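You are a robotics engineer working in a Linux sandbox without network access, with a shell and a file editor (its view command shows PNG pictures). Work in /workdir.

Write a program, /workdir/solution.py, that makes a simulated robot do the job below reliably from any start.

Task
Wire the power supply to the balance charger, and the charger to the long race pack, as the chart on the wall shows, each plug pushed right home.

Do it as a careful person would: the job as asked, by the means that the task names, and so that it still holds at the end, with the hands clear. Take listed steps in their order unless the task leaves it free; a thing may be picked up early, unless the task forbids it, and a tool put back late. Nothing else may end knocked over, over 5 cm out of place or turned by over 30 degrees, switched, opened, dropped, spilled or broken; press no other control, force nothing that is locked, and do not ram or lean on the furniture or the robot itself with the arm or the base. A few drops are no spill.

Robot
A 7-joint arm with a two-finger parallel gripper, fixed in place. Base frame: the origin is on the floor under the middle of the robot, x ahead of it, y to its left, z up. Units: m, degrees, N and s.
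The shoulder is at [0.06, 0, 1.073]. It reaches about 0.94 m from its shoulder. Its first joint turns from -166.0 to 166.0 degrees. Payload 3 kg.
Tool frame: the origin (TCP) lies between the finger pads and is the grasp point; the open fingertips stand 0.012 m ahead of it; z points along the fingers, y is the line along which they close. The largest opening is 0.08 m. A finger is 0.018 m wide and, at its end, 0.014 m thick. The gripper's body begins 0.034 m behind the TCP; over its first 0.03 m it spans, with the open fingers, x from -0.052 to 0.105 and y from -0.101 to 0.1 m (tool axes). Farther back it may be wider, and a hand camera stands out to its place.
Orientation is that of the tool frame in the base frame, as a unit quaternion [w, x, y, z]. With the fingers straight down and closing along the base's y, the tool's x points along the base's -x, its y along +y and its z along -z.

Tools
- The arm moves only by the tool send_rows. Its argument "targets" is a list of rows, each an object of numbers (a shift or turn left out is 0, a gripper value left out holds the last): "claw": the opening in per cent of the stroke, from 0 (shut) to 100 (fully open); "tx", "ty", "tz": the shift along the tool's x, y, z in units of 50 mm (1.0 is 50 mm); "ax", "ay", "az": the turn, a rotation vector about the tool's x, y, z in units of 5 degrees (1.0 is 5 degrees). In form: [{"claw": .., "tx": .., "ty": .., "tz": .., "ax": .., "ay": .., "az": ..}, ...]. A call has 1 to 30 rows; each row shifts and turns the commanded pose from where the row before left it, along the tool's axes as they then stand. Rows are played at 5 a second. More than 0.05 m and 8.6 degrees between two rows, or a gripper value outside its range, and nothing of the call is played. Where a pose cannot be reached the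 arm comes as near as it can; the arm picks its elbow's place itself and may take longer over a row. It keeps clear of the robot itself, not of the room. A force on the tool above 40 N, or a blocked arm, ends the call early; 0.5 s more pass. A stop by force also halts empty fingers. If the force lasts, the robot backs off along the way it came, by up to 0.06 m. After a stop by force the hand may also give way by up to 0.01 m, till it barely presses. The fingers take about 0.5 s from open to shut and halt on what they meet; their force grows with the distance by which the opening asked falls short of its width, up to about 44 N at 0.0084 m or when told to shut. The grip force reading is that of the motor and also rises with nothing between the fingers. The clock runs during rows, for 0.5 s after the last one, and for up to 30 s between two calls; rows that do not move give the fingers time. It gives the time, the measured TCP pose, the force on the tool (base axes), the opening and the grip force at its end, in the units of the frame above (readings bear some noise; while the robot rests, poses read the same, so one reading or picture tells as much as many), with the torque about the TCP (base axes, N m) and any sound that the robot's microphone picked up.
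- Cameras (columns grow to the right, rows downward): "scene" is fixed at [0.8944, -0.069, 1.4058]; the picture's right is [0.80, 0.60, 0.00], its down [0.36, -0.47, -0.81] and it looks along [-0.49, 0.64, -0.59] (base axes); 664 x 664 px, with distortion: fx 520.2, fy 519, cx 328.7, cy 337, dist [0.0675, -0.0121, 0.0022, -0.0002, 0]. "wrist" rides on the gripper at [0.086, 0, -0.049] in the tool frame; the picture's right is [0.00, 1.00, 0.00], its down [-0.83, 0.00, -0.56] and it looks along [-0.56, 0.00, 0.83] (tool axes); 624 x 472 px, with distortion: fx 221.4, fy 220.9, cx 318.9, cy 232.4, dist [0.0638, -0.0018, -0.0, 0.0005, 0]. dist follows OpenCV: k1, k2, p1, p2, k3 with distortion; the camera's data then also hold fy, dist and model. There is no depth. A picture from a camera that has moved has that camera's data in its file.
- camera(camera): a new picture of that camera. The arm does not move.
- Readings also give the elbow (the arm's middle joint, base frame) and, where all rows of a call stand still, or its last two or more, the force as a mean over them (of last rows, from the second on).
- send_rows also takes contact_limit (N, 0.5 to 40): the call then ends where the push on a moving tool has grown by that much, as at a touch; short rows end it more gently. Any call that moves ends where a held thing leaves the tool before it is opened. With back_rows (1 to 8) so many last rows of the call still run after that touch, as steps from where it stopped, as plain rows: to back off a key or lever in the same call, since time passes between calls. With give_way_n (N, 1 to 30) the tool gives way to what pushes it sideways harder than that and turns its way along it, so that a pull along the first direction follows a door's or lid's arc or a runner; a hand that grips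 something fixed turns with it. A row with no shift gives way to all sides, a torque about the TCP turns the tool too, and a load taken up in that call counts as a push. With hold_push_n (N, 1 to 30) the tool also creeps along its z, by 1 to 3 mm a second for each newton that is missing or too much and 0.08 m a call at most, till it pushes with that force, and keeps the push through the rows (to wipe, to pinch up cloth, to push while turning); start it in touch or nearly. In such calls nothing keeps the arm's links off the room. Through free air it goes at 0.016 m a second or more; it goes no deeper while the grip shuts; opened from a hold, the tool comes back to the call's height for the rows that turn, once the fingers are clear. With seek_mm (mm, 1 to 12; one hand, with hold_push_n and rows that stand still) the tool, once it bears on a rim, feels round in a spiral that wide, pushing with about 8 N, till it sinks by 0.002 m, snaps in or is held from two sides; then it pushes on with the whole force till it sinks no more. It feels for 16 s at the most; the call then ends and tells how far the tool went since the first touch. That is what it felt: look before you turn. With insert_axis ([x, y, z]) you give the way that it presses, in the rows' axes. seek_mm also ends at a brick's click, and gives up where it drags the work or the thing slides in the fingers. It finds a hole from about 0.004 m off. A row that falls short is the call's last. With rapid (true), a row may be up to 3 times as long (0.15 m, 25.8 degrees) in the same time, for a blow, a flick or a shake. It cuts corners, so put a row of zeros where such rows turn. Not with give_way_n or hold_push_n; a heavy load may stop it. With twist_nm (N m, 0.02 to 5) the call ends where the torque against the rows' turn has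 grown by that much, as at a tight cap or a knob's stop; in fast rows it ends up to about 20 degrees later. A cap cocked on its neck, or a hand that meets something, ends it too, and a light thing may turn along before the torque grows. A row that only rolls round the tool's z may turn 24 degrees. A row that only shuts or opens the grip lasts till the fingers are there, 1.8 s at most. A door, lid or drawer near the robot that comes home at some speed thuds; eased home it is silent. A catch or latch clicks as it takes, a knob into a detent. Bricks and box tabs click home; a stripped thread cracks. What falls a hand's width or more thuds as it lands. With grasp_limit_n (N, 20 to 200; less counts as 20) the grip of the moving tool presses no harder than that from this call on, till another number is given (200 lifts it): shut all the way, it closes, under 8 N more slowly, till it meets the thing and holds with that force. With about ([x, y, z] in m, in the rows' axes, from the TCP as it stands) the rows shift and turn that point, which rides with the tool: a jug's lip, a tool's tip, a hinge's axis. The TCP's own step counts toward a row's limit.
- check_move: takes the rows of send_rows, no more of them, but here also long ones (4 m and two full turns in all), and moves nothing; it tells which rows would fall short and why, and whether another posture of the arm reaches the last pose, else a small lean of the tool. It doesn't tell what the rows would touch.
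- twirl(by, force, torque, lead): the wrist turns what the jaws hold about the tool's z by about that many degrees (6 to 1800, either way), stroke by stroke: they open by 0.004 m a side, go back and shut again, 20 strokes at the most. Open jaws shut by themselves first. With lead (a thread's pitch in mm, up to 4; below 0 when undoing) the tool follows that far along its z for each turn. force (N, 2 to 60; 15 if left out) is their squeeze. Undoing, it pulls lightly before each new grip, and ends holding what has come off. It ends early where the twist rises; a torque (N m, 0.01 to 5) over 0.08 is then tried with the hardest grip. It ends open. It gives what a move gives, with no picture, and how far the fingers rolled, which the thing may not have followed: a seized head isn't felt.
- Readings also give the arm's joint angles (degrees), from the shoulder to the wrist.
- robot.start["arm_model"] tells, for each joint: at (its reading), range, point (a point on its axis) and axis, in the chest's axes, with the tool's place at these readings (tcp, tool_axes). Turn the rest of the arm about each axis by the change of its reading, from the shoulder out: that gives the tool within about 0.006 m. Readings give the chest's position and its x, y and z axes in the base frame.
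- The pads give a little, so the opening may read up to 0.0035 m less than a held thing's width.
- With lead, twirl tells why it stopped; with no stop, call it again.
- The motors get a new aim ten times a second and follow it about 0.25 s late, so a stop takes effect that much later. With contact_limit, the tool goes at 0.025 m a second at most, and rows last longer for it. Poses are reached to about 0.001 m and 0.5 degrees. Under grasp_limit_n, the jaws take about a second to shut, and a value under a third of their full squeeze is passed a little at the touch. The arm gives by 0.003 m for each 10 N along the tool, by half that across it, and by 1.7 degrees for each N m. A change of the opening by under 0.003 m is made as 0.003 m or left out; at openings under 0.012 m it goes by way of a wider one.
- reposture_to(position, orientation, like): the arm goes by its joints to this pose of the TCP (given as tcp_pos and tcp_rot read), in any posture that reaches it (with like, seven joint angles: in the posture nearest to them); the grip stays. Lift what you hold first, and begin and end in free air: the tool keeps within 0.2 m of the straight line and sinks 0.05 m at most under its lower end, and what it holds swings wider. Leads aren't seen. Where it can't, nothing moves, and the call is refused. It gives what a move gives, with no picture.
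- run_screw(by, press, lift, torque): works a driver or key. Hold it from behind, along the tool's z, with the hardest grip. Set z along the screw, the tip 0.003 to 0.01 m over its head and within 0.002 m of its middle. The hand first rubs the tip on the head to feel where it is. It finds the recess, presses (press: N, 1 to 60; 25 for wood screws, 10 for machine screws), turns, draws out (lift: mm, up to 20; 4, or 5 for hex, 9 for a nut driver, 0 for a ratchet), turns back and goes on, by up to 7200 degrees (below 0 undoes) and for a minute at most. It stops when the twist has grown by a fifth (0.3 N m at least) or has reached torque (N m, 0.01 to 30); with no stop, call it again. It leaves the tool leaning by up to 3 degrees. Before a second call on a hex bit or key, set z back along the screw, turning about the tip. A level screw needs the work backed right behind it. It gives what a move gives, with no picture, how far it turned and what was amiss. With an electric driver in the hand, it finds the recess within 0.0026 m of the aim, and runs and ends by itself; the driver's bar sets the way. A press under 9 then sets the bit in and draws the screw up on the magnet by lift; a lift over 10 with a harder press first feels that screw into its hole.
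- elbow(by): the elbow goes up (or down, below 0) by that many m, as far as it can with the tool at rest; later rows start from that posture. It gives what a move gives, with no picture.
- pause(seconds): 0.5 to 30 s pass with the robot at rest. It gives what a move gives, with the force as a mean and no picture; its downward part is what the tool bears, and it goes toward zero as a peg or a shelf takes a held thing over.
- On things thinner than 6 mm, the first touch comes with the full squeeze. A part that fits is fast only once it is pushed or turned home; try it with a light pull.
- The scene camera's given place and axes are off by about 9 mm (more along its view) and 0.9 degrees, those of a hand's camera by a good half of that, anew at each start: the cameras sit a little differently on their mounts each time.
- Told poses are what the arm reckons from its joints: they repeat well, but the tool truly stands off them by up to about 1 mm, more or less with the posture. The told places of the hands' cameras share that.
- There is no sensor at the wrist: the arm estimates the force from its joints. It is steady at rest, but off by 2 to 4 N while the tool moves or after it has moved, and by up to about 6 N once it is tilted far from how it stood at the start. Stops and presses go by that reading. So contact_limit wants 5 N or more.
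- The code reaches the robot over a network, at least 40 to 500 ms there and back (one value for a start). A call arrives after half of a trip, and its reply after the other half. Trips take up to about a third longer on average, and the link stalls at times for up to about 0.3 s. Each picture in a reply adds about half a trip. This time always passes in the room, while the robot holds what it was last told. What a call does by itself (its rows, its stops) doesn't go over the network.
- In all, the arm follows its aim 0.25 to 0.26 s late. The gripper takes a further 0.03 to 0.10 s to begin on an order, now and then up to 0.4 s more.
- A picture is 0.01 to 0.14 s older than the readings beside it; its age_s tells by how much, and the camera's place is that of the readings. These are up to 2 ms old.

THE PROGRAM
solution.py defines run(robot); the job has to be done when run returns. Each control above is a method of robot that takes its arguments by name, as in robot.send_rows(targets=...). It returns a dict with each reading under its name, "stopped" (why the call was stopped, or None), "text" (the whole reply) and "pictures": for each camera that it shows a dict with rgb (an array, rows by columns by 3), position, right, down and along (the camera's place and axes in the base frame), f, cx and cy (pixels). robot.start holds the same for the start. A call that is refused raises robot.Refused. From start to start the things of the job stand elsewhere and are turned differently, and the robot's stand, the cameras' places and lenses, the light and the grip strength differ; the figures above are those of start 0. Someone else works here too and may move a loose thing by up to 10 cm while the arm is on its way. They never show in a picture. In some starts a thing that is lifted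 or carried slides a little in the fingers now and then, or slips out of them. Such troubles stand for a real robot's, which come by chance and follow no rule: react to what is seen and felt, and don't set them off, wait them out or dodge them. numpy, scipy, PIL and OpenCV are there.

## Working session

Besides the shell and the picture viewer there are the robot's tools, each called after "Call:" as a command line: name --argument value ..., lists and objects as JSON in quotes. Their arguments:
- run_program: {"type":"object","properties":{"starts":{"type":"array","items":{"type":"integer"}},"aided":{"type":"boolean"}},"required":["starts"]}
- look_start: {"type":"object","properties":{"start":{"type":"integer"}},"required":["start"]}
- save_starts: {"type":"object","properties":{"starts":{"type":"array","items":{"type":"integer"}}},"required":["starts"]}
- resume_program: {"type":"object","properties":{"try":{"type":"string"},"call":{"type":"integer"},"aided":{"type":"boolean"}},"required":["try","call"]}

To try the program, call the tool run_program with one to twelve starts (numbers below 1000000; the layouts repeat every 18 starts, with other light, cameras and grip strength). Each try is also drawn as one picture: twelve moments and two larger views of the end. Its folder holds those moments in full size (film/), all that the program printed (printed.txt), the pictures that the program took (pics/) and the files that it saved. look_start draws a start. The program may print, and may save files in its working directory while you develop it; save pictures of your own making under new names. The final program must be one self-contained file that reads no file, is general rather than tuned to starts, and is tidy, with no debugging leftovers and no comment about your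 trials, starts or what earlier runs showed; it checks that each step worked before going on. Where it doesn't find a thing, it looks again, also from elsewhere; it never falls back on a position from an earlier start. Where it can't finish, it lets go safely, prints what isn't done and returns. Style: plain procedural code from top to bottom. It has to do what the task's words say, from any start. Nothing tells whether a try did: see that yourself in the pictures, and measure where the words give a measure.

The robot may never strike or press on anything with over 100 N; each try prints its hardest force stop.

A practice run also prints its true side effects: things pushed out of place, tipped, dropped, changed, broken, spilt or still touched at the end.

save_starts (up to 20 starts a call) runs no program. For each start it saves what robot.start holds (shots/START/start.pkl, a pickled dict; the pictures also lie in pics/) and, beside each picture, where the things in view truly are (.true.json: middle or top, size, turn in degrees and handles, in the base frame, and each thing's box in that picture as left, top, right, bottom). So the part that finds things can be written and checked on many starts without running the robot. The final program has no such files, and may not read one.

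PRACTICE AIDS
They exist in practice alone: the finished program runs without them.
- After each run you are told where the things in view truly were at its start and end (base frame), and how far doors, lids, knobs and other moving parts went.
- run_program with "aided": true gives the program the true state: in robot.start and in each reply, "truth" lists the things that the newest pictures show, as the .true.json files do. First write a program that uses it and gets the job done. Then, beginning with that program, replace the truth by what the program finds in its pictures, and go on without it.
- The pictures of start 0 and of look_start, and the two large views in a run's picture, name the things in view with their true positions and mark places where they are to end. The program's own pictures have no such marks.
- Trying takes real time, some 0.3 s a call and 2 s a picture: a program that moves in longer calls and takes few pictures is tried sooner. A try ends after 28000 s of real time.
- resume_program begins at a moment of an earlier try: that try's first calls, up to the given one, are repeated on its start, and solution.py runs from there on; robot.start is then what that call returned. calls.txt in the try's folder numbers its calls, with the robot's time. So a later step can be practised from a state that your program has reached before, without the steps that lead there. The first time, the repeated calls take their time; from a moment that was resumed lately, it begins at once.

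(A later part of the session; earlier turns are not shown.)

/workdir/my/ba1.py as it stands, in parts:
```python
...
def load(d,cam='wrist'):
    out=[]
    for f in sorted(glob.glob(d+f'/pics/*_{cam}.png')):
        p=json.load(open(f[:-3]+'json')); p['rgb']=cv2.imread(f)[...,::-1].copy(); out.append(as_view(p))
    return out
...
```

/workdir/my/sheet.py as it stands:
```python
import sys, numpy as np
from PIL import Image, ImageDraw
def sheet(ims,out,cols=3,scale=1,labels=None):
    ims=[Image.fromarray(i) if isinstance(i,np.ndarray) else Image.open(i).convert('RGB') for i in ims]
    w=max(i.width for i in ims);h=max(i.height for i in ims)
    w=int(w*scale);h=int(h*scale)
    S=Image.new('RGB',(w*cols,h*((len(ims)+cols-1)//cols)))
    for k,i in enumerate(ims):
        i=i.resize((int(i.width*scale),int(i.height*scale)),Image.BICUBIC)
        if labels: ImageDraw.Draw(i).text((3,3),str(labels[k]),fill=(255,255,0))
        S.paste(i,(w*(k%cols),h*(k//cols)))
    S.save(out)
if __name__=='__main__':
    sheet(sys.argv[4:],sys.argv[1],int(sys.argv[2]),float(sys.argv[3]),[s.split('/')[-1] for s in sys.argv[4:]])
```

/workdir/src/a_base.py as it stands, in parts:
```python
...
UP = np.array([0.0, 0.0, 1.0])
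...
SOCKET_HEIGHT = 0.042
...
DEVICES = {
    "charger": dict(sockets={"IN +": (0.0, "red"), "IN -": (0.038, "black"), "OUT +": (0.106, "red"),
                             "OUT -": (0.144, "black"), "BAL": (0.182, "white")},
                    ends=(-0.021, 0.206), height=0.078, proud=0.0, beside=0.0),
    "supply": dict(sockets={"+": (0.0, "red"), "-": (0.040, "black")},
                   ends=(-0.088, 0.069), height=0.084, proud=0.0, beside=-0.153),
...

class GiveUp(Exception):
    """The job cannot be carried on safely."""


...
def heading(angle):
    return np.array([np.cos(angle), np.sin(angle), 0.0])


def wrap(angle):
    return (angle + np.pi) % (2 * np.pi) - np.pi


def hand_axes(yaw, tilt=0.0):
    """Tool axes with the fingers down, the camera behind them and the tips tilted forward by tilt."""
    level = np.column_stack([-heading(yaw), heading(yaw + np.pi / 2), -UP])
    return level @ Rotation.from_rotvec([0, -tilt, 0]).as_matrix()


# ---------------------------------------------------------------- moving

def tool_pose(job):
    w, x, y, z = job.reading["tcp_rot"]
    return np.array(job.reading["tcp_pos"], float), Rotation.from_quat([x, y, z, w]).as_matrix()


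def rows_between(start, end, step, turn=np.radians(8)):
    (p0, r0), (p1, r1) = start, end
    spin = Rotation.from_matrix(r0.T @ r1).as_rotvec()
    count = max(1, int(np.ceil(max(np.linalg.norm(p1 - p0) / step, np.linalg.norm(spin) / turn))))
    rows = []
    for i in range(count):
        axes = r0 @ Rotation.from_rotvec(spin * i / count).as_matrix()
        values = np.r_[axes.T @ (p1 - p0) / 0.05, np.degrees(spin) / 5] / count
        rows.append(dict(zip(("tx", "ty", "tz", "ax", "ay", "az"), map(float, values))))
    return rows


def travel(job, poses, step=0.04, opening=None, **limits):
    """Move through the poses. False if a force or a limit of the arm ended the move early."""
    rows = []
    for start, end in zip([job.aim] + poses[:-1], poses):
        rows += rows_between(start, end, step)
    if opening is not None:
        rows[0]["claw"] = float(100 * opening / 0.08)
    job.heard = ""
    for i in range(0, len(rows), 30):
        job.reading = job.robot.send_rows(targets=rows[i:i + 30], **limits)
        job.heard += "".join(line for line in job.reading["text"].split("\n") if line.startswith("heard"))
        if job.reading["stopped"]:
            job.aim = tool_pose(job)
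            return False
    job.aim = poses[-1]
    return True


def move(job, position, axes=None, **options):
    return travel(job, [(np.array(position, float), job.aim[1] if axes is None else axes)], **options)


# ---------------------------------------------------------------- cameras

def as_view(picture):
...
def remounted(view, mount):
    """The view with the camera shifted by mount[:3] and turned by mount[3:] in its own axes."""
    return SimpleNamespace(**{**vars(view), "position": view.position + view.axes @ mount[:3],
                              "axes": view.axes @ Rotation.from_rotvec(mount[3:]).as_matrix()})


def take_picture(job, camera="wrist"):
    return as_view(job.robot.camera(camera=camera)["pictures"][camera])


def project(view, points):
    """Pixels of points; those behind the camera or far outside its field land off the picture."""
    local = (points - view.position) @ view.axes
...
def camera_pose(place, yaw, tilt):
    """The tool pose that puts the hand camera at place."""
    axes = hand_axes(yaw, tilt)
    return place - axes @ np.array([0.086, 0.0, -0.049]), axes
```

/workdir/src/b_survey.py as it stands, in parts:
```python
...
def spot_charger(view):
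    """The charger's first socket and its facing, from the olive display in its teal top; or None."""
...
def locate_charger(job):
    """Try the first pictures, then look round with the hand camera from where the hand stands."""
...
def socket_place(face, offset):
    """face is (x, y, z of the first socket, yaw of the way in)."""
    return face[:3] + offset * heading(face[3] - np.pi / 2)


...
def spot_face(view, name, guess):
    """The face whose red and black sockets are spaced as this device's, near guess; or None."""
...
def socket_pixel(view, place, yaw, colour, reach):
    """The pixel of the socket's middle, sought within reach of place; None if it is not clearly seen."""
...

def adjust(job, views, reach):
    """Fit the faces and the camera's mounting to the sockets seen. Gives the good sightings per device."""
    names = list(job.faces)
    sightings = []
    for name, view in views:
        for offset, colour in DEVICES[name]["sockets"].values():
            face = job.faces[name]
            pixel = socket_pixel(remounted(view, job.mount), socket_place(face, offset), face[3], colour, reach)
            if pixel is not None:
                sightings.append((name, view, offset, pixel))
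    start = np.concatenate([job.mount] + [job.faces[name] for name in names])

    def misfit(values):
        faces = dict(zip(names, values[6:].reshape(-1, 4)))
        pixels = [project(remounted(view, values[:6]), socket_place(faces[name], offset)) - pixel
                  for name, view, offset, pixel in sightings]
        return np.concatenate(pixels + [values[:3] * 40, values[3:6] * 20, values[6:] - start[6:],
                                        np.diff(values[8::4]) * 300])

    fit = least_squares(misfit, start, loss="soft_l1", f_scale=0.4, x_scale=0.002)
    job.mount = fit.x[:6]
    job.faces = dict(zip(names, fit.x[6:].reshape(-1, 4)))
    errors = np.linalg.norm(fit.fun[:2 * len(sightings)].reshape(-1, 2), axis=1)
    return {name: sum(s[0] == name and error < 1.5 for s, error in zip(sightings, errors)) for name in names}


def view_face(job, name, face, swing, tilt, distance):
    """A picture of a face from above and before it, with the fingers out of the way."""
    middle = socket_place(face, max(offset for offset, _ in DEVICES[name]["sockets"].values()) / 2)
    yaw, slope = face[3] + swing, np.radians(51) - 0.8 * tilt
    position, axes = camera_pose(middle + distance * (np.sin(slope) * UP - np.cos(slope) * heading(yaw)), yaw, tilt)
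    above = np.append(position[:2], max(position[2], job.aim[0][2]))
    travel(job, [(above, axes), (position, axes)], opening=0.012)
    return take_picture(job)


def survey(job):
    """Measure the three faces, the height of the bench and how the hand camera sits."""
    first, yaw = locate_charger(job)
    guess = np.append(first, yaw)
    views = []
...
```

```bash
cd /workdir; python3 my/sheet.py my/z.png 3 0.8 shots/{0,8,13,3,5,11}/pics/000_scene.png; ls shots/0 shots/0/pics; ls runs/004_start4/pics runs/005_start0/pics; cat shots/0/pics/000_scene.true.json | head -60
```

```text
shots/0:
pics
start.pkl

shots/0/pics:
000_scene.json
000_scene.png
000_scene.true.json
000_wrist.json
000_wrist.png
000_wrist.true.json
runs/004_start4/pics:
000_scene.json
000_scene.png
000_wrist.json
000_wrist.png
001_scene.json
001_scene.png
005_wrist.json
005_wrist.png
008_wrist.json
008_wrist.png
011_wrist.json
011_wrist.png
013_wrist.json
013_wrist.png
017_wrist.json
017_wrist.png
018_scene.json
018_scene.png
029_wrist.json
029_wrist.png
030_scene.json
030_scene.png
032_wrist.json
032_wrist.png
036_wrist.json
036_wrist.png
037_scene.json
037_scene.png
040_wrist.json
040_wrist.png
044_wrist.json
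044_wrist.png
046_wrist.json
046_wrist.png
049_wrist.json
049_wrist.png
053_wrist.json
053_wrist.png
054_scene.json
054_scene.png
077_wrist.json
077_wrist.png
078_scene.json
078_scene.png
080_wrist.json
080_wrist.png
083_wrist.json
083_wrist.png
084_scene.json
084_scene.png
087_wrist.json
087_wrist.png
091_wrist.json
091_wrist.png
093_wrist.json
093_wrist.png
095_wrist.json
095_wrist.png
099_wrist.json
099_wrist.png
100_scene.json
100_scene.png
110_wrist.json
110_wrist.png
111_scene.json
111_scene.png
113_wrist.json
113_wrist.png
116_wrist.json
116_wrist.png
117_scene.json
117_scene.png
120_wrist.json
120_wrist.png
124_wrist.json
124_wrist.png
126_wrist.json
126_wrist.png
128_wrist.json
128_wrist.png
131_wrist.json
131_wrist.png
132_scene.json
132_scene.png
142_wrist.json
142_wrist.png
143_scene.json
143_scene.png
145_wrist.json
145_wrist.png
148_wrist.json
148_wrist.png
149_scene.json
149_scene.png

runs/005_start0/pics:
000_scene.json
000_scene.png
000_wrist.json
000_wrist.png
003_wrist.json
003_wrist.png
005_wrist.json
005_wrist.png
008_wrist.json
008_wrist.png
010_wrist.json
010_wrist.png
013_wrist.json
013_wrist.png
015_wrist.json
015_wrist.png
018_wrist.json
018_wrist.png
020_wrist.json
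020_wrist.png
023_wrist.json
023_wrist.png
025_wrist.json
025_wrist.png
027_wrist.json
027_wrist.png
030_wrist.json
030_wrist.png
032_wrist.json
032_wrist.png
034_wrist.json
034_wrist.png
036_wrist.json
036_wrist.png
039_wrist.json
039_wrist.png
{"time_s": 0.0, "things": [{"name": "red charging lead", "centre": [0.129, 0.648, 0.753], "corners": [[0.08, 0.622, 0.752], [0.122, 0.592, 0.752], [0.208, 0.685, 0.755], [0.141, 0.735, 0.755]], "top_z": 0.755, "box": [225, 288, 287, 315]}, {"name": "red lead plug", "centre": [0.158, 0.759, 0.755], "size": [0.012, 0.011, 0.045], "yaw": -37.0, "tilt": 90, "foot_top_z": [0.75, 0.761], "box": [279, 284, 301, 291]}, {"name": "red lead plug", "centre": [0.226, 0.708, 0.755], "size": [0.012, 0.011, 0.045], "yaw": -37.0, "tilt": 90, "foot_top_z": [0.75, 0.761], "box": [286, 302, 310, 308]}, {"name": "black charging lead", "centre": [0.187, 0.458, 0.751], "corners": [[0.164, 0.408, 0.748], [0.274, 0.456, 0.755], [0.235, 0.531, 0.755], [0.129, 0.465, 0.75]], "top_z": 0.755, "box": [179, 337, 249, 367]}, {"name": "black lead plug", "centre": [0.261, 0.544, 0.755], "size": [0.012, 0.011, 0.045], "yaw": -62.0, "tilt": 90, "foot_top_z": [0.75, 0.761], "box": [248, 339, 274, 346]}, {"name": "black lead plug", "centre": [0.3, 0.47, 0.755], "size": [0.012, 0.011, 0.045], "yaw": -62.0, "tilt": 90, "foot_top_z": [0.75, 0.761], "box": [236, 363, 263, 371]}, {"name": "red charging lead", "centre": [0.358, 0.414, 0.753], "corners": [[0.322, 0.373, 0.752], [0.371, 0.359, 0.752], [0.419, 0.476, 0.755], [0.339, 0.5, 0.755]], "top_z": 0.755, "box": [221, 367, 300, 418]}, {"name": "red lead plug", "centre": [0.347, 0.528, 0.755], "size": [0.012, 0.011, 0.045], "yaw": -16.0, "tilt": 90, "foot_top_z": [0.75, 0.761], "box": [275, 358, 298, 369]}, {"name": "red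 lead plug", "centre": [0.428, 0.505, 0.755], "size": [0.012, 0.011, 0.045], "yaw": -16.0, "tilt": 90, "foot_top_z": [0.75, 0.761], "box": [299, 379, 323, 392]}, {"name": "white charging lead", "centre": [0.505, 0.354, 0.753], "corners": [[0.495, 0.299, 0.752], [0.59, 0.373, 0.755], [0.534, 0.436, 0.755], [0.448, 0.346, 0.752]], "top_z": 0.755, "box": [255, 430, 342, 477]}, {"name": "white lead plug", "centre": [0.554, 0.453, 0.755], "size": [0.012, 0.011, 0.039], "yaw": -48.0, "tilt": 90, "foot_top_z": [0.75, 0.761], "box": [336, 427, 364, 434]}, {"name": "white lead plug", "centre": [0.61, 0.391, 0.755], "size": [0.012, 0.011, 0.039], "yaw": -48.0, "tilt": 90, "foot_top_z": [0.75, 0.761], "box": [341, 465, 371, 473]}, {"name": "black charging lead", "centre": [0.438, 0.273, 0.753], "corners": [[0.406, 0.228, 0.752], [0.523, 0.254, 0.755], [0.499, 0.335, 0.756], [0.383, 0.29, 0.752]], "top_z": 0.757, "box": [190, 440, 281, 500]}, {"name": "black lead plug", "centre": [0.528, 0.343, 0.756], "size": [0.012, 0.011, 0.045], "yaw": -74.0, "tilt": 88, "foot_top_z": [0.75, 0.762], "box": [280, 455, 313, 468]}, {"name": "black lead plug", "centre": [0.552, 0.262, 0.755], "size": [0.012, 0.011, 0.045], "yaw": -74.0, "tilt": 90, "foot_top_z": [0.75, 0.761], "box": [257, 496, 291, 511]}]}
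```

View /workdir/my/z.png

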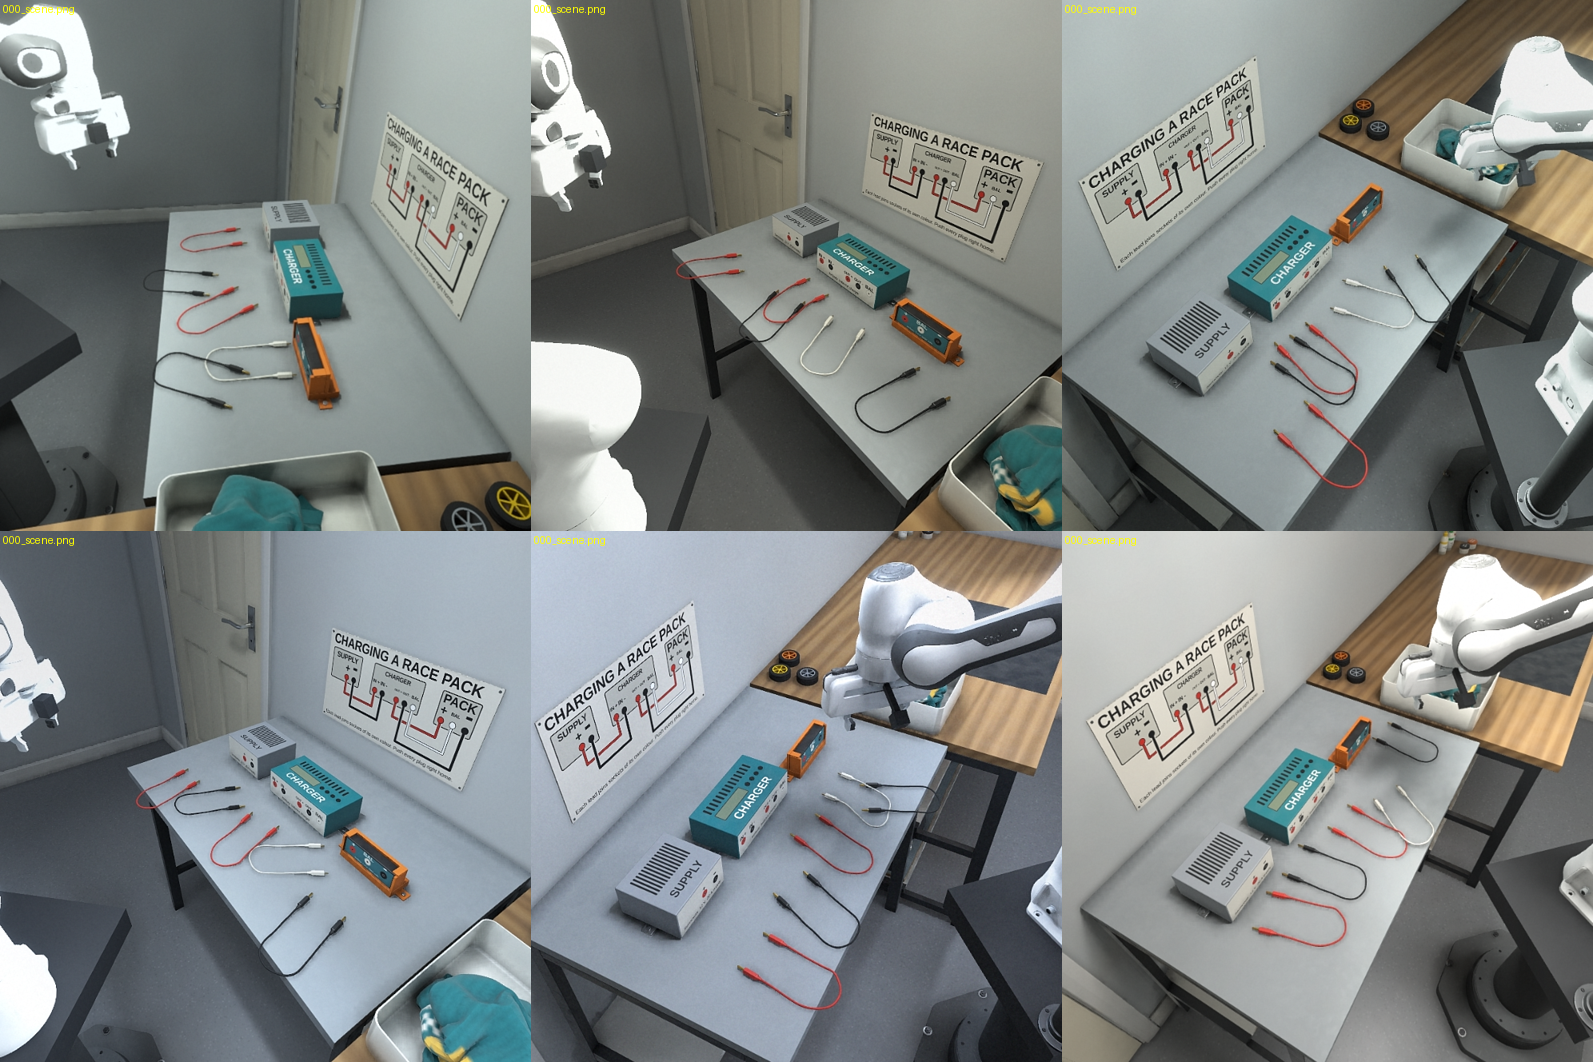

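```bash
cd /workdir; cut -c1-170 runs/004_start4/printed.txt | sed -n 1,60p; python3 - <<'E'
import json,numpy as np,pickle
exec(open('src/a_base.py').read()+open('src/b_survey.py').read())
for s in range(18):
    st=pickle.load(open(f'shots/{s}/start.pkl','rb'))
    p,y=spot_charger(as_view(st['pictures']['scene']))
    T=json.load(open(f'shots/{s}/pics/000_scene.true.json'))['things']
    o=[]
    for t in T:
        if 'plug' in t['name']:
            d=np.array(t['centre'])-p
            o.append('%s%4d,%3d,%3d'%(t['name'][0],1000*d@heading(y-np.pi/2),-1000*d@heading(y),np.degrees(wrap(np.radians(t['yaw']+90)-y))))
    print(s,' '.join(o))
E
```

```text
[('red', [0.516, 0.566, 0.755], -83.0, 90), ('red', [0.526, 0.482, 0.755], -83.0, 90), ('bla', [0.55, 0.388, 0.755], -122.0, 90), ('bla', [0.506, 0.316, 0.755], -122.0, 9
go 4.0 [0.5073, 0.5655, 0.8602] [0.001, -0.063, 0.998, 0.0] F [0.7, -0.5, 0.3] M [0.21, -0.02, 0.0] w 0.0227 0.2 None []
go 5.4 [0.5064, 0.5646, 0.7846] [0.001, -0.061, 0.998, -0.001] F [-1.2, -1.5, 0.1] M [0.22, -0.11, -0.11] w 0.0227 0.1 None []
touch 9.0 [0.5074, 0.5646, 0.7628] [0.001, -0.061, 0.998, 0.0] F [-1.4, -1.5, 1.1] M [0.23, -0.14, -0.01] w 0.0224 0.1 stopped in row 10: the force on the tool changed by
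go 10.1 [0.507, 0.5649, 0.7628] [-0.002, -0.059, 0.998, 0.002] F [-0.8, -1.4, 0.8] M [0.14, -0.13, 0.0] w 0.0227 0.1 None []
shut 12.0 [0.5071, 0.5649, 0.7629] [-0.002, -0.058, 0.998, 0.002] F [-0.8, -1.3, 0.8] M [0.12, -0.13, 0.01] w 0.011 36.1 None ['mean force: [-0.84, -1.38, 0.94]']
go 13.8 [0.5068, 0.5649, 0.8197] [-0.003, -0.063, 0.998, -0.001] F [-1.3, -1.6, -0.3] M [0.11, -0.22, -0.05] w 0.011 36.0 None []
go 16.1 [0.5458, 0.4577, 0.8003] [0.003, -0.001, 1.0, -0.001] F [-1.6, -0.1, 0.5] M [0.07, -0.1, -0.01] w 0.011 36.0 None []
go 17.2 [0.5536, 0.4556, 0.799] [-0.001, 0.003, 1.0, 0.001] F [-1.1, -0.7, 0.6] M [0.08, -0.09, 0.04] w 0.011 36.3 None []
('red', [0.563, 0.455, 0.791], -90.0, 90)
in 20.1 [0.5601, 0.4559, 0.7993] [-0.002, 0.0, 1.0, 0.0] F [-2.3, -4.5, 0.8] M [0.18, -0.01, -0.11] w 0.011 35.8 None []
in0.027 22.0 [0.5636, 0.4558, 0.7991] [0.002, 0.002, 1.0, -0.002] F [-6.1, -5.3, 0.2] M [0.09, -0.11, -0.14] w 0.011 35.6 None []
in0.024 23.7 [0.5674, 0.4557, 0.7994] [0.002, 0.002, 1.0, 0.0] F [-4.6, -5.1, -0.8] M [0.09, -0.14, -0.05] w 0.011 36.5 None []
in0.021 25.3 [0.5684, 0.4558, 0.7997] [-0.005, 0.0, 1.0, -0.003] F [-10.5, -11.8, 2.6] M [0.0, -0.09, -0.36] w 0.011 36.6 None []
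in0.018 27.2 [0.5704, 0.4559, 0.7991] [0.0, 0.003, 1.0, 0.001] F [-18.7, -15.9, 5.5] M [-0.13, -0.09, -0.35] w 0.011 36.3 None []
in0.016 29.4 [0.5742, 0.4557, 0.7998] [0.0, 0.001, 1.0, 0.0] F [-5.4, -4.7, 4.1] M [0.04, -0.22, -0.05] w 0.011 35.7 stopped in row 5: the force on the tool passed its li
in0.014 30.9 [0.5743, 0.4558, 0.7998] [-0.001, 0.001, 1.0, 0.0] F [-13.7, -8.4, 6.9] M [0.05, -0.32, -0.1] w 0.011 36.0 None ['stops so far: 1, the hardest at 40 N']
in0.012 32.7 [0.5744, 0.4557, 0.7997] [0.0, 0.001, 1.0, 0.0] F [-2.7, -3.2, 3.0] M [0.12, -0.12, -0.08] w 0.011 36.6 stopped in row 5: the force on the tool passed its li
('red', [0.583, 0.455, 0.792], -90.0, 90)
open 35.4 [0.575, 0.4563, 0.7999] [-0.003, 0.002, 1.0, 0.002] F [-1.4, -2.5, 2.9] M [0.14, -0.14, -0.11] w 0.0198 0.2 None ['mean force: [-1.82, -2.93, 3.03]', 'stops so 
go 37.4 [0.5752, 0.4563, 0.829] [-0.004, 0.001, 1.0, 0.002] F [-0.8, -0.2, -0.3] M [-0.01, -0.07, -0.14] w 0.0198 0.1 None ['stops so far: 2, the hardest at 40 N']
go 38.7 [0.5445, 0.4559, 0.8793] [-0.003, 0.001, 1.0, 0.002] F [-0.9, -1.0, 0.2] M [0.07, -0.11, -0.04] w 0.0198 0.0 None ['stops so far: 2, the hardest at 40 N']
[('red', [0.583, 0.455, 0.792], -91.0, 90), ('red', [0.526, 0.481, 0.756], -73.0, 90), ('bla', [0.55, 0.388, 0.755], -122.0, 90), ('bla', [0.506, 0.316, 0.755], -122.0, 9
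go 41.4 [0.5178, 0.4788, 0.8601] [0.0, -0.148, 0.989, -0.001] F [-0.6, -1.3, 0.0] M [0.16, -0.13, -0.06] w 0.0229 0.1 None ['stops so far: 2, the hardest at 40 N']
go 43.0 [0.5177, 0.4787, 0.7866] [0.0, -0.146, 0.989, -0.001] F [-0.9, -1.2, 1.6] M [0.25, -0.04, 0.03] w 0.0229 0.2 None ['stops so far: 2, the hardest at 40 N']
touch 45.9 [0.519, 0.4779, 0.7729] [0.002, -0.146, 0.989, -0.003] F [0.0, -1.5, 2.7] M [0.05, -0.12, -0.01] w 0.0231 0.1 stopped in row 7: the force on the tool changed b
go 46.9 [0.5185, 0.4786, 0.7673] [0.006, -0.15, 0.989, 0.002] F [1.7, -4.6, 8.5] M [0.13, -0.31, -0.01] w 0.0233 1.4 None ['stops so far: 2, the hardest at 40 N']
shut 48.9 [0.5198, 0.477, 0.7706] [0.004, -0.148, 0.989, -0.001] F [0.7, -10.8, 17.4] M [0.07, -0.3, 0.03] w 0.0099 35.3 None ['mean force: [1.88, -7.32, 12.69]', 'stops 
go 51.0 [0.5136, 0.4797, 0.8114] [-0.003, -0.149, 0.989, 0.006] F [-1.8, -2.0, -0.1] M [0.25, -0.22, -0.06] w 0.0015 36.6 None ['stops so far: 2, the hardest at 40 N']
go 54.5 [0.54, 0.3842, 0.8105] [0.009, -0.051, 0.998, 0.025] F [2.3, 13.4, -1.0] M [0.41, -0.05, 0.05] w 0.0013 35.9 stopped in row 6: the force on the tool passed its li
go 56.8 [0.5435, 0.3821, 0.8103] [0.015, -0.039, 0.999, 0.031] F [0.3, 16.4, -1.8] M [0.39, -0.21, -0.04] w 0.0013 36.1 stopped in row 3: the force on the tool passed its
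('red', [0.553, 0.498, 0.755], 154.0, 90)
in 61.8 [0.5433, 0.3869, 0.8108] [0.012, -0.034, 0.999, 0.028] F [0.1, 11.7, -0.6] M [0.44, -0.24, 0.01] w 0.0009 35.8 stopped in row 6: the force on the tool changed by 
in0.027 75.5 [0.5492, 0.3722, 0.8115] [0.014, -0.028, 0.999, 0.035] F [1.3, 19.5, -1.0] M [0.31, -0.16, -0.1] w 0.0 32.9 stopped in row 20: the force on the tool passed i
in0.024 89.0 [0.5526, 0.3608, 0.8095] [0.014, -0.028, 0.999, 0.042] F [-1.3, 29.5, -2.3] M [0.57, -0.21, 0.01] w 0.0 32.8 None ['stops so far: 8, the hardest at 51 N']
in0.021 95.7 [0.5572, 0.351, 0.8092] [0.012, -0.023, 0.999, 0.038] F [-0.5, -1.0, -0.5] M [0.18, -0.13, -0.02] w 0.0 26.1 None ['stops so far: 8, the hardest at 51 N']
in0.018 107.8 [0.5732, 0.3048, 0.7997] [-0.004, -0.002, 1.0, -0.002] F [-1.1, -1.5, -0.6] M [0.22, -0.06, -0.02] w 0.0 26.2 None ['stops so far: 8, the hardest at 51 N']
in0.016 109.3 [0.5748, 0.3035, 0.7996] [0.002, 0.003, 1.0, 0.0] F [-2.4, -1.5, 1.0] M [0.24, -0.29, 0.02] w 0.0 25.9 None ['stops so far: 8, the hardest at 51 N']
in0.014 110.8 [0.5767, 0.3039, 0.7996] [0.003, -0.002, 1.0, 0.003] F [-4.6, -1.5, 1.9] M [0.32, -0.42, 0.14] w 0.0 26.3 None ['stops so far: 8, the hardest at 51 N']
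in0.012 112.2 [0.5793, 0.3039, 0.8001] [0.0, -0.001, 1.0, -0.001] F [-1.8, -0.9, 2.4] M [0.41, -0.25, -0.04] w 0.0 26.4 None ['stops so far: 8, the hardest at 51 N']
('red', [0.561, 0.492, 0.755], 117.0, 90)
open 114.7 [0.5795, 0.3039, 0.8001] [-0.001, -0.002, 1.0, 0.0] F [-2.4, -2.6, 2.8] M [0.51, -0.26, -0.03] w 0.02 0.0 None ['mean force: [-2.39, -2.27, 2.74]', 'stops so f
go 116.7 [0.5794, 0.3035, 0.8281] [-0.003, 0.0, 1.0, -0.004] F [-1.2, -2.2, -0.3] M [0.26, -0.08, -0.05] w 0.02 0.0 None ['stops so far: 8, the hardest at 51 N']
go 118.0 [0.5497, 0.3039, 0.8801] [-0.001, 0.0, 1.0, -0.001] F [-0.4, -2.2, -1.3] M [0.12, -0.03, -0.04] w 0.02 0.0 None ['stops so far: 8, the hardest at 51 N']
[('red', [0.561, 0.472, 0.758], 158.0, 74), ('red', [0.561, 0.492, 0.755], 117.0, 90), ('bla', [0.551, 0.388, 0.755], -121.0, 90), ('bla', [0.506, 0.316, 0.755], -122.0, 
go 121.0 [0.543, 0.3926, 0.8608] [-0.002, 0.269, 0.963, 0.001] F [-0.9, -1.7, 0.1] M [0.14, -0.08, 0.0] w 0.0231 0.1 None ['stops so far: 8, the hardest at 51 N']
go 122.8 [0.5457, 0.3949, 0.7996] [0.003, 0.265, 0.964, 0.007] F [-1.2, -1.0, 1.5] M [0.12, -0.19, 0.01] w 0.0231 0.0 stopped in row 3: the force on the tool passed its l
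touch 124.7 [0.546, 0.3951, 0.7997] [0.001, 0.266, 0.964, 0.004] F [-1.3, -0.5, 1.4] M [0.06, -0.09, 0.0] w 0.0231 0.1 stopped in row 2: the force on the tool changed by 
go 126.2 [0.5483, 0.397, 0.7957] [0.026, 0.264, 0.963, 0.051] F [-1.3, -1.7, 0.8] M [0.03, -0.15, -0.1] w 0.0231 0.0 stopped in row 2: the force on the tool passed its li
shut 128.1 [0.5486, 0.3975, 0.7944] [0.024, 0.263, 0.964, 0.04] F [-0.8, -1.7, 2.2] M [0.29, -0.1, -0.04] w 0.0 27.7 None ['mean force: [-0.29, -1.1, 2.42]', 'stops so fa
go 129.7 [0.5437, 0.392, 0.8192] [-0.004, 0.271, 0.963, -0.003] F [-1.2, -1.0, -0.8] M [0.09, -0.11, -0.03] w 0.0 27.8 None ['stops so far: 10, the hardest at 51 N']
go 132.2 [0.546, 0.4174, 0.7999] [0.0, -0.003, 1.0, 0.001] F [-0.6, -1.4, 0.3] M [0.14, -0.13, 0.02] w 0.0 28.6 None ['stops so far: 10, the hardest at 51 N']
go 133.3 [0.5528, 0.4167, 0.7995] [-0.001, -0.002, 1.0, 0.001] F [-1.8, -0.9, -0.5] M [0.01, -0.2, -0.07] w 0.0 28.3 None ['stops so far: 10, the hardest at 51 N']
('bla', [0.551, 0.388, 0.755], -121.0, 90)
in 136.3 [0.5611, 0.4168, 0.7994] [0.002, 0.001, 1.0, 0.0] F [-0.7, -1.1, 0.6] M [0.03, -0.12, 0.0] w 0.0 28.1 None ['stops so far: 10, the hardest at 51 N']
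in0.027 137.8 [0.5639, 0.417, 0.7998] [0.002, 0.001, 1.0, -0.001] F [-1.0, -0.8, 1.1] M [0.0, -0.18, -0.08] w 0.0 28.1 None ['stops so far: 10, the hardest at 51 N']
in0.024 139.5 [0.5676, 0.4169, 0.7993] [-0.002, 0.001, 1.0, 0.002] F [-0.3, -2.4, 0.4] M [0.15, -0.11, -0.07] w 0.0 27.6 None ['stops so far: 10, the hardest at 51 N']
in0.021 141.0 [0.5695, 0.4158, 0.7995] [0.0, 0.001, 1.0, -0.004] F [-1.0, -0.9, 0.0] M [0.03, -0.11, -0.1] w 0.0 27.5 None ['stops so far: 10, the hardest at 51 N']
in0.018 142.7 [0.5733, 0.4166, 0.7995] [0.002, 0.001, 1.0, -0.001] F [-1.9, -1.5, 0.7] M [0.16, -0.11, 0.01] w 0.0 28.1 None ['stops so far: 10, the hardest at 51 N']
in0.016 144.0 [0.5749, 0.4175, 0.7996] [-0.001, -0.003, 1.0, 0.001] F [-2.1, -1.4, 0.2] M [0.05, -0.19, -0.09] w 0.0 27.4 None ['stops so far: 10, the hardest at 51 N']
0 r-227, 87,  7 r-143, 75,  7 b  -3,166,-17 b  76,191,-17 r  69,117, 28 r 142, 76, 28 w 268, 24, -3 w 352, 29, -3 b 327,121,-29 b 401,161,-29
1 r-214,107,-22 r-137,139,-22 b -66,118,-28 b   7,158,-28 r -71, 55, -6 r  12, 65, -6 w 260, 86, 20 w 338, 58, 20 b 401, 25, -3 b 485, 31, -3
2 r-208,154,-30 r-136,197,-30 b -51,105,-37 b  14,156,-37 r -39, 37,-18 r  40, 65,-18 w 231,125,-36 w 299,175,-36 b 412, 72,-31 b 482,117,-31
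3 r-216,150, 11 r-143,150, 12 b -61, 69,-24 b  15,104,-24 r  64,102, 18 r 144, 77, 14 w 247, 24,-36 w 314, 74,-36 b 350,145, 10 b 433,129, 11
4 r-281, 57,  5 r-197, 49,  5 b-102, 27,-33 b -31, 72,-33 r  51, 96,  9 r 134, 82,  9 w 171,109, -1 w 255, 95,  1 b 221,101,-13 b 303,122,-14
5 r-219,161, -5 r-135,169, -5 b -49,139,-20 b  28,169,-20 r 111, 96,-16 r 192,119,-16 w 264,101, -2 w 348,105, -2 b 268,208, 26 b 344,170, 26
6 r-151, 99,-18 r -72,125,-18 b   7, 27,  0 b  92, 28,  0 r  67, 97, 26 r 142, 59, 26 w 187,130,-11 w 270,147,-11 b 352, 97, -2 b 436,101, -2
7 r-285, 70, 10 r-202, 55, 10 b-101, 82, -5 b -17, 91, -5 r  66, 89,  7 r 150, 79,  7 w 254, 33, 14 w 335, 12, 14 b 240,133,-24 b 317,168,-24
8 r-201,158,-25 r-126,195,-25 b  20,169, 19 b  98,141, 19 r  21, 70, -3 r 105, 74, -3 w 181,115, 21 w 260, 86, 21 b 406, 80, -7 b 488, 92, -7
9 r-255,134,  8 r-172,122,  8 b-111,117, 16 b -30, 93, 16 r 158, 69,  6 r 241, 60,  6 w 195, 56, -3 w 279, 61, -3 b 265,167,-22 b 343,200,-22
10 r-277, 88, 20 r-198, 59, 20 b -96, 43,  0 b -12, 44,  0 r  28,119,  5 r 102,125,  8 w 152,137,-19 w 227,148,-18 b 368,108,  9 b 451, 95,  9
11 r-233, 58, 16 r-151, 35, 16 b -99, 40,  7 b -15, 29,  7 r  62, 63, -2 r 146, 71, -5 w 190,115,-31 w 264,147,-29 b 405, 15, -5 b 488, 23, -5
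12 r-267,129,-23 r-189,162,-23 b-107, 89, 19 b -28, 61, 19 r  49,110,  3 r 133,104,  3 w 226,120, 21 w 304, 89, 21 b 327,152,  0 b 411,152,  0
13 r-213,174, -7 r-130,185, -7 b -95, 72, -1 b -21, 65,  0 r -59, 49,-12 r  22, 73, -7 w  94, 92, 15 w 174, 68, 15 b 250,125,-28 b 322,168,-30
14 r-194,193, 21 r-116,160, 21 b-115, 60,  0 b -30, 58,  0 r  43, 70, 21 r 122, 39, 21 w 267, 49,  4 w 350, 42,  4 b 257,150,-39 b 322,203,-39
15 r-250,169,-23 r-172,202,-23 b -87, 50,-34 b -17, 97,-34 r  60, 79,  5 r 144, 69,  5 w 223,102,  8 w 305, 90,  8 b 271,191,  0 b 355,189,  0
16 r-224,129,-29 r-151,170,-29 b-120, 28, 24 b -43, -5, 24 r  34, 52,-11 r 116, 69,-10 w  91,139, -4 w 179,146, -4 b 260,170,-35 b 328,219,-35
17 r-234, 73, -5 r-151, 81, -5 b  -3, 63,-11 b  79, 80, -9 r  33, 85,  3 r 117, 80,  3 w 198, 26, -8 w 281, 39,-10 b 354, 52,-40 b 419,106,-39
```

```bash
cd /workdir; python3 - <<'E'
s=open('src/a_base.py').read()
a=s.index('# ---------------------------------------------------------------- moving')
b=s.index('# ---------------------------------------------------------------- cameras')
s=s[:a]+'''# ---------------------------------------------------------------- moving

def tool_pose(job):
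    """The measured pose of the tool in job.frame, the frame that all poses and views are kept in."""
    w, x, y, z = job.reading["tcp_rot"]
    origin, axes = job.frame
    return (job.reading["tcp_pos"] - origin) @ axes, axes.T @ Rotation.from_quat([x, y, z, w]).as_matrix()


def rows_between(start, end, step, turn=np.radians(8)):
    (p0, r0), (p1, r1) = start, end
    spin = Rotation.from_matrix(r0.T @ r1).as_rotvec()
    count = max(1, int(np.ceil(max(np.linalg.norm(p1 - p0) / step, np.linalg.norm(spin) / turn))))
    rows = []
    for i in range(count):
        axes = r0 @ Rotation.from_rotvec(spin * i / count).as_matrix()
        values = np.r_[axes.T @ (p1 - p0) / 0.05, np.degrees(spin) / 5] / count
        rows.append(dict(zip(("tx", "ty", "tz", "ax", "ay", "az"), map(float, values))))
    return rows


def send(job, rows, **limits):
    """Play rows; False if a force ended them early. job.heard collects the sounds."""
    for i in range(0, len(rows), 30):
        job.reading = job.robot.send_rows(targets=rows[i:i + 30], **limits)
        job.heard += "".join(line for line in job.reading["text"].split("\\n") if line.startswith("heard"))
        if job.reading["stopped"]:
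            job.aim = tool_pose(job)
            return False
    return True


def travel(job, poses, step=0.04, opening=None, **limits):
    """Move through the poses and come to rest. False if the last one was not reached."""
    rows = []
    for start, end in zip([job.aim] + poses[:-1], poses):
        rows += rows_between(start, end, step)
    if opening is not None:
        rows[0]["claw"] = float(100 * opening / 0.08)
    if not send(job, rows + [dict(tx=0.0)], **limits):
        return False
    reached = np.linalg.norm(tool_pose(job)[0] - poses[-1][0]) < 0.004
    job.aim = poses[-1] if reached else tool_pose(job)
    return reached


def move(job, position, axes=None, **options):
    return travel(job, [(np.array(position, float), job.aim[1] if axes is None else axes)], **options)


def set_opening(job, opening):
    send(job, [dict(claw=float(100 * opening / 0.08)), dict(tx=0.0), dict(tx=0.0)])
    return job.reading["grip_width"]


'''+s[b:]
s=s.replace('''def take_picture(job, camera="wrist"):
    return as_view(job.robot.camera(camera=camera)["pictures"][camera])
''','''def take_picture(job, camera="wrist"):
    view = as_view(job.robot.camera(camera=camera)["pictures"][camera])
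    origin, axes = job.frame
    view.position, view.axes = (view.position - origin) @ axes, axes.T @ view.axes
    return view
''')
open('src/a_base.py','w').write(s)

s=open('src/b_survey.py').read()
a=s.index('def adjust(')
s=s[:a]+'''def adjust(job, views, reach):
    """Fit the faces and the camera's mounting to the sockets seen. Gives the good sightings per device."""
    names = list(job.faces)
    sightings = []
    for view in views:
        seen = remounted(view, job.mount)
        for name, face in job.faces.items():
            for offset, colour in DEVICES[name]["sockets"].values():
                place = socket_place(face, offset)
                distance = np.linalg.norm(place - seen.position)
                if distance < 0.28 and (place - seen.position) @ heading(face[3]) > 0.4 * distance:
                    pixel = socket_pixel(seen, place, face[3], colour, reach)
                    if pixel is not None:
                        sightings.append((name, view, offset, pixel))
    start = np.concatenate([job.mount] + [job.faces[name] for name in names])

    def misfit(values):
        faces = dict(zip(names, values[6:].reshape(-1, 4)))
        pixels = [project(remounted(view, values[:6]), socket_place(faces[name], offset)) - pixel
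                  for name, view, offset, pixel in sightings]
        return np.concatenate(pixels + [values[:3] * 40, values[3:6] * 20, values[6:] - start[6:],
                                        np.diff(values[8::4]) * 1000, np.diff(values[9::4]) * 100])

    fit = least_squares(misfit, start, loss="soft_l1", f_scale=0.6, x_scale=0.002)
    job.mount = fit.x[:6]
    job.faces = dict(zip(names, fit.x[6:].reshape(-1, 4)))
    errors = np.linalg.norm(fit.fun[:2 * len(sightings)].reshape(-1, 2), axis=1)
    return {name: sum(s[0] == name and error < 1.5 for s, error in zip(sightings, errors)) for name in names}


def view_face(job, face, along, before, height, swing, tilt):
    """A picture from a place given relative to a face's first socket; swing and tilt in degrees."""
    place = socket_place(face, along) - before * heading(face[3]) + (height - SOCKET_HEIGHT) * UP
    position, axes = camera_pose(place, face[3] + np.radians(swing), np.radians(tilt))
    above = np.append(position[:2], max(position[2], job.aim[0][2]))
    travel(job, [(above, axes), (position, axes)], opening=0.012)
    return take_picture(job)


def survey(job):
    """Measure the faces and how the hand camera sits, and change to the bench's frame.

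    That frame lies on the bench under the charger's first socket, with x into the sockets.
    """
    guess = np.append(*locate_charger(job))
    views = []
    for name, device in DEVICES.items():
        if name != "charger":
            guess = np.append(socket_place(job.faces["charger"], device["beside"]), job.faces["charger"][3])
        middle = max(offset for offset, _ in device["sockets"].values()) / 2
        for shift, before, height in ((0, 0.13, 0.15), (0, 0.16, 0.18), (-0.04, 0.15, 0.16), (0.04, 0.15, 0.16)):
            near = np.append(socket_place(guess, shift), guess[3])
            view = view_face(job, near, middle, before, height, 0, 15)
            face = spot_face(remounted(view, job.mount), name, near)
            if face is not None:
                break
        else:
            raise GiveUp(f"the sockets of the {name} were not found")
        job.faces[name] = face
        views.append(view)
        adjust(job, views, 0.006)
    for rise in (0.0, 0.02):
        for along, before, height, swing, tilt in SURVEY_VIEWS:
            views.append(view_face(job, job.faces["charger"], along, before, height + rise, swing, tilt))
            adjust(job, views, 0.01)
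        counts = adjust(job, views, 0.003)
        if all(counts[name] >= 2.5 * len(device["sockets"]) for name, device in DEVICES.items()):
            break
    else:
        raise GiveUp("the sockets could not be measured")
    first = job.faces["charger"]
    origin, axes = first[:3] - SOCKET_HEIGHT * UP, Rotation.from_rotvec(first[3] * UP).as_matrix()
    job.frame = origin, axes
    job.aim = (job.aim[0] - origin) @ axes, axes.T @ job.aim[1]
    job.faces = {name: np.append((face[:3] - origin) @ axes, face[3] - first[3]) for name, face in job.faces.items()}
'''
open('src/b_survey.py','w').write(s)
s=open('src/a_base.py').read()
s=s.replace('''

class GiveUp''','''
# Places of the hand camera for the survey: along the faces, before them, height, swing and tilt in degrees.
SURVEY_VIEWS = ((0.37, 0.14, 0.16, -30, -15), (0.34, 0.09, 0.12, 25, 30), (0.24, 0.10, 0.15, 35, 30),
                (0.14, 0.12, 0.16, -25, -15), (0.07, 0.12, 0.12, 10, 30), (0.01, 0.12, 0.16, 30, -10),
                (0.00, 0.10, 0.12, -40, 30), (-0.09, 0.09, 0.15, -30, 25), (-0.17, 0.12, 0.16, 30, -12))


class GiveUp''')
open('src/a_base.py','w').write(s)
E
cat > src/x_aided.py <<'E'
import pickle,os
TILT=np.radians(8)
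LINKS=[('red',('supply','+'),('charger','IN +')),('black',('supply','-'),('charger','IN -')),
       ('red',('charger','OUT +'),('pack','+')),('white',('charger','BAL'),('pack','BAL')),('black',('charger','OUT -'),('pack','-'))]
LOG=[]
def shot(job,tag):
    rep=job.robot.camera(camera='wrist'); v=as_view(rep['pictures']['wrist'])
    o,A=job.frame; v.position,v.axes=(v.position-o)@A,A.T@v.axes
    v=remounted(v,job.mount)
    T=[]
    for t in rep.get('truth') or []:
        if 'plug' in t['name']:
            yaw=np.radians(t['yaw']+90)-np.arctan2(A[1,0],A[0,0])
            c=(np.array(t['centre'])-o)@A
            T.append((t['name'].split()[0],c,wrap(yaw),t['tilt']))
    LOG.append(dict(tag=tag,view=SimpleNamespace(**{**vars(v),'rgb':cv2.imencode('.png',v.rgb)[1]}),truth=T,tool=tool_pose(job),w=job.reading['grip_width']))
    return T
def st(job,tag):
    p,R=tool_pose(job); r=job.reading
    print(tag,round(r['time_s']),(p*1000).round(1),'e',((p-job.aim[0])*1000).round(1),np.degrees(job.aim[1]@Rotation.from_matrix(job.aim[1].T@R).as_rotvec()).round(1),'F',(np.array(r['force'])@job.frame[1]).round(0),'w',r['grip_width'],(r['stopped'] or '')[:60],job.heard)
def overview(job,tag):
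    P=[]
    V=[(0.40,.12),(.28,.2),(.16,.12),(.04,.2),(-.08,.12),(-.2,.2)]
    if job.aim[0][1]>-0.1: V=V[::-1]
    for u,v in V:
        move(job,*camera_pose(np.array([-v,-u,0.22]),0,np.radians(-12)),opening=0.012)
        for t in shot(job,tag):
            if not any(t[0]==q[0] and np.linalg.norm(t[1]-q[1])<0.004 for q in P): P.append(t)
    return P
def nose(t): return t[1]+heading(t[2])*(0.0105 if t[0]=='white' else 0.0075)
def handgap(p,yaw):
    c=p-0.005*heading(yaw); return min(-(c+a*0.032*heading(yaw)+b*0.1*heading(yaw+np.pi/2))[0] for a in(-1,1) for b in (-1,1))
def put(job,t,sock,k):
    g=nose(t)-0.018*heading(t[2]); yaw=t[2]
    for off in np.radians([0,-10,10,-20,20,-30,30]):
        if handgap(g,t[2]+off)>0.012: yaw=t[2]+off; break
    else: print('no room'); return False
    R=hand_axes(yaw,TILT); op=0.020+0.02*abs(yaw-t[2])
    move(job,np.r_[g[:2],0.11],R,opening=op); shot(job,f'{k}above')
    move(job,np.r_[g[:2],0.06],R); shot(job,f'{k}near')
    ok=move(job,np.r_[g[:2],0.0145],R,step=0.005,contact_limit=6); st(job,'down')
    if not ok and tool_pose(job)[0][2]>0.0165:
        move(job,np.r_[g[:2],0.11],R); return False
    shot(job,f'{k}down')
    w=set_opening(job,0); st(job,'shut'); z0=tool_pose(job)[0][2]; shot(job,f'{k}shut')
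    if not 0.0095<w<0.0125:
        set_opening(job,op); move(job,np.r_[g[:2],0.11],R); return False
    pin=0.009 if t[0]=='white' else 0.015
    zi=z0+0.0365; R=hand_axes(0,TILT)
    pre=np.array([sock[0]-0.018-pin-0.004,sock[1],zi])
    x=min(g[0],pre[0]-0.015)
    ok=travel(job,[(np.r_[g[:2],zi+0.02],job.aim[1]),(np.array([x,g[1],zi+0.02]),R)],contact_limit=10); st(job,'up'); shot(job,f'{k}lifted')
    ok=ok and travel(job,[(pre+[-0.015,0,0.02],R),(pre+[-0.005,0,0.0],R),(pre,R)],contact_limit=10); st(job,'pre')
    if ok:
        e=pre-tool_pose(job)[0]; move(job,job.aim[0]+e); st(job,'corr'); print('   left',((tool_pose(job)[0]-pre)*1000).round(1))
        T=shot(job,f'{k}pre'); q=min(T,key=lambda q:np.linalg.norm(q[1]-pre)); print('   plug',((nose(q)-sock)*1000).round(1),np.degrees(q[2]).round(),q[3])
        job.heard=''
        send(job,[dict(tx=0.0)]*3,hold_push_n=28,seek_mm=5,insert_axis=list(map(float,R.T@[1,0,0]))); st(job,'seek')
        print('   ',[l for l in job.reading['text'].split('\n') if 'seek' in l or 'touch' in l or 'felt' in l or 'push' in l][:3])
        job.aim=tool_pose(job); ok='snap' in job.heard; job.heard=''
        T=shot(job,f'{k}in'); q=min(T,key=lambda q:np.linalg.norm(q[1]-pre)); print('   plug',((nose(q)-sock)*1000).round(1),np.degrees(q[2]).round(),q[3])
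    set_opening(job,0.018); st(job,'open')
    p=tool_pose(job)[0]
    travel(job,[(p+[-0.006,0,0.025],job.aim[1]),(np.r_[p[0]-0.02,p[1],0.11],job.aim[1])],contact_limit=10); st(job,'left')
    return ok
def run(robot):
    job=SimpleNamespace(robot=robot,reading=robot.start,mount=np.zeros(6),faces={},heard='',frame=(np.zeros(3),np.eye(3)))
    job.aim=tool_pose(job)
    survey(job)
    print('frame',job.frame[0].round(4),np.degrees(np.arctan2(job.frame[1][1,0],job.frame[1][0,0])).round(2),job.mount[:3].round(4),{k:(f*[1000,1000,1000,57.3]).round(1) for k,f in job.faces.items()})
    try:
      P=overview(job,'0map')
      P.sort(key=lambda t:-t[1][1]); k=0
      socks=[socket_place(job.faces[d],o) for d in DEVICES for o,_ in DEVICES[d]['sockets'].values()]
      free=lambda t:t[1][2]<0.03
      for n,(col,a,b) in enumerate(LINKS):
        S=[socket_place(job.faces[d],DEVICES[d]['sockets'][s][0]) for d,s in (a,b)]
        C=sorted([t for t in P if t[0]==col and free(t)],key=lambda t:-t[1][1]); pair=C[:2]; rest=C[2:]
        if len(pair)<2: continue
        i=1 if pair[0][1][1]+pair[1][1][1]>S[0][1]+S[1][1] else 0
        for j in (i,1-i):
            print('== lead',n,col,'first',j,(pair[j][1]*1000).round(),np.degrees(pair[j][2]).round())
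            ok=put(job,pair[j],S[j],k); k+=1; P=overview(job,f'{k}map')
            if ok: break
        else: continue
        C=[t for t in P if t[0]==col and free(t)]
        t=max(C,key=lambda t:min([np.linalg.norm(t[1]-r[1]) for r in rest],default=0))
        print('== second',(t[1]*1000).round(),np.degrees(t[2]).round(),t[3],'was',(pair[1-j][1]*1000).round(),np.degrees(pair[1-j][2]).round())
        ok=put(job,t,S[1-j],k); k+=1; P=overview(job,f'{k}map')
        if not ok: break
    finally:
      pickle.dump((job.faces,job.mount,job.frame,LOG),open('log.pkl','wb'))
    print('in',sum(not free(t) for t in P)); print('.\n'*40)
E
cat src/a_base.py src/b_survey.py src/x_aided.py > solution.py; python3 -c "import solution"
```

```text
(no output)
```

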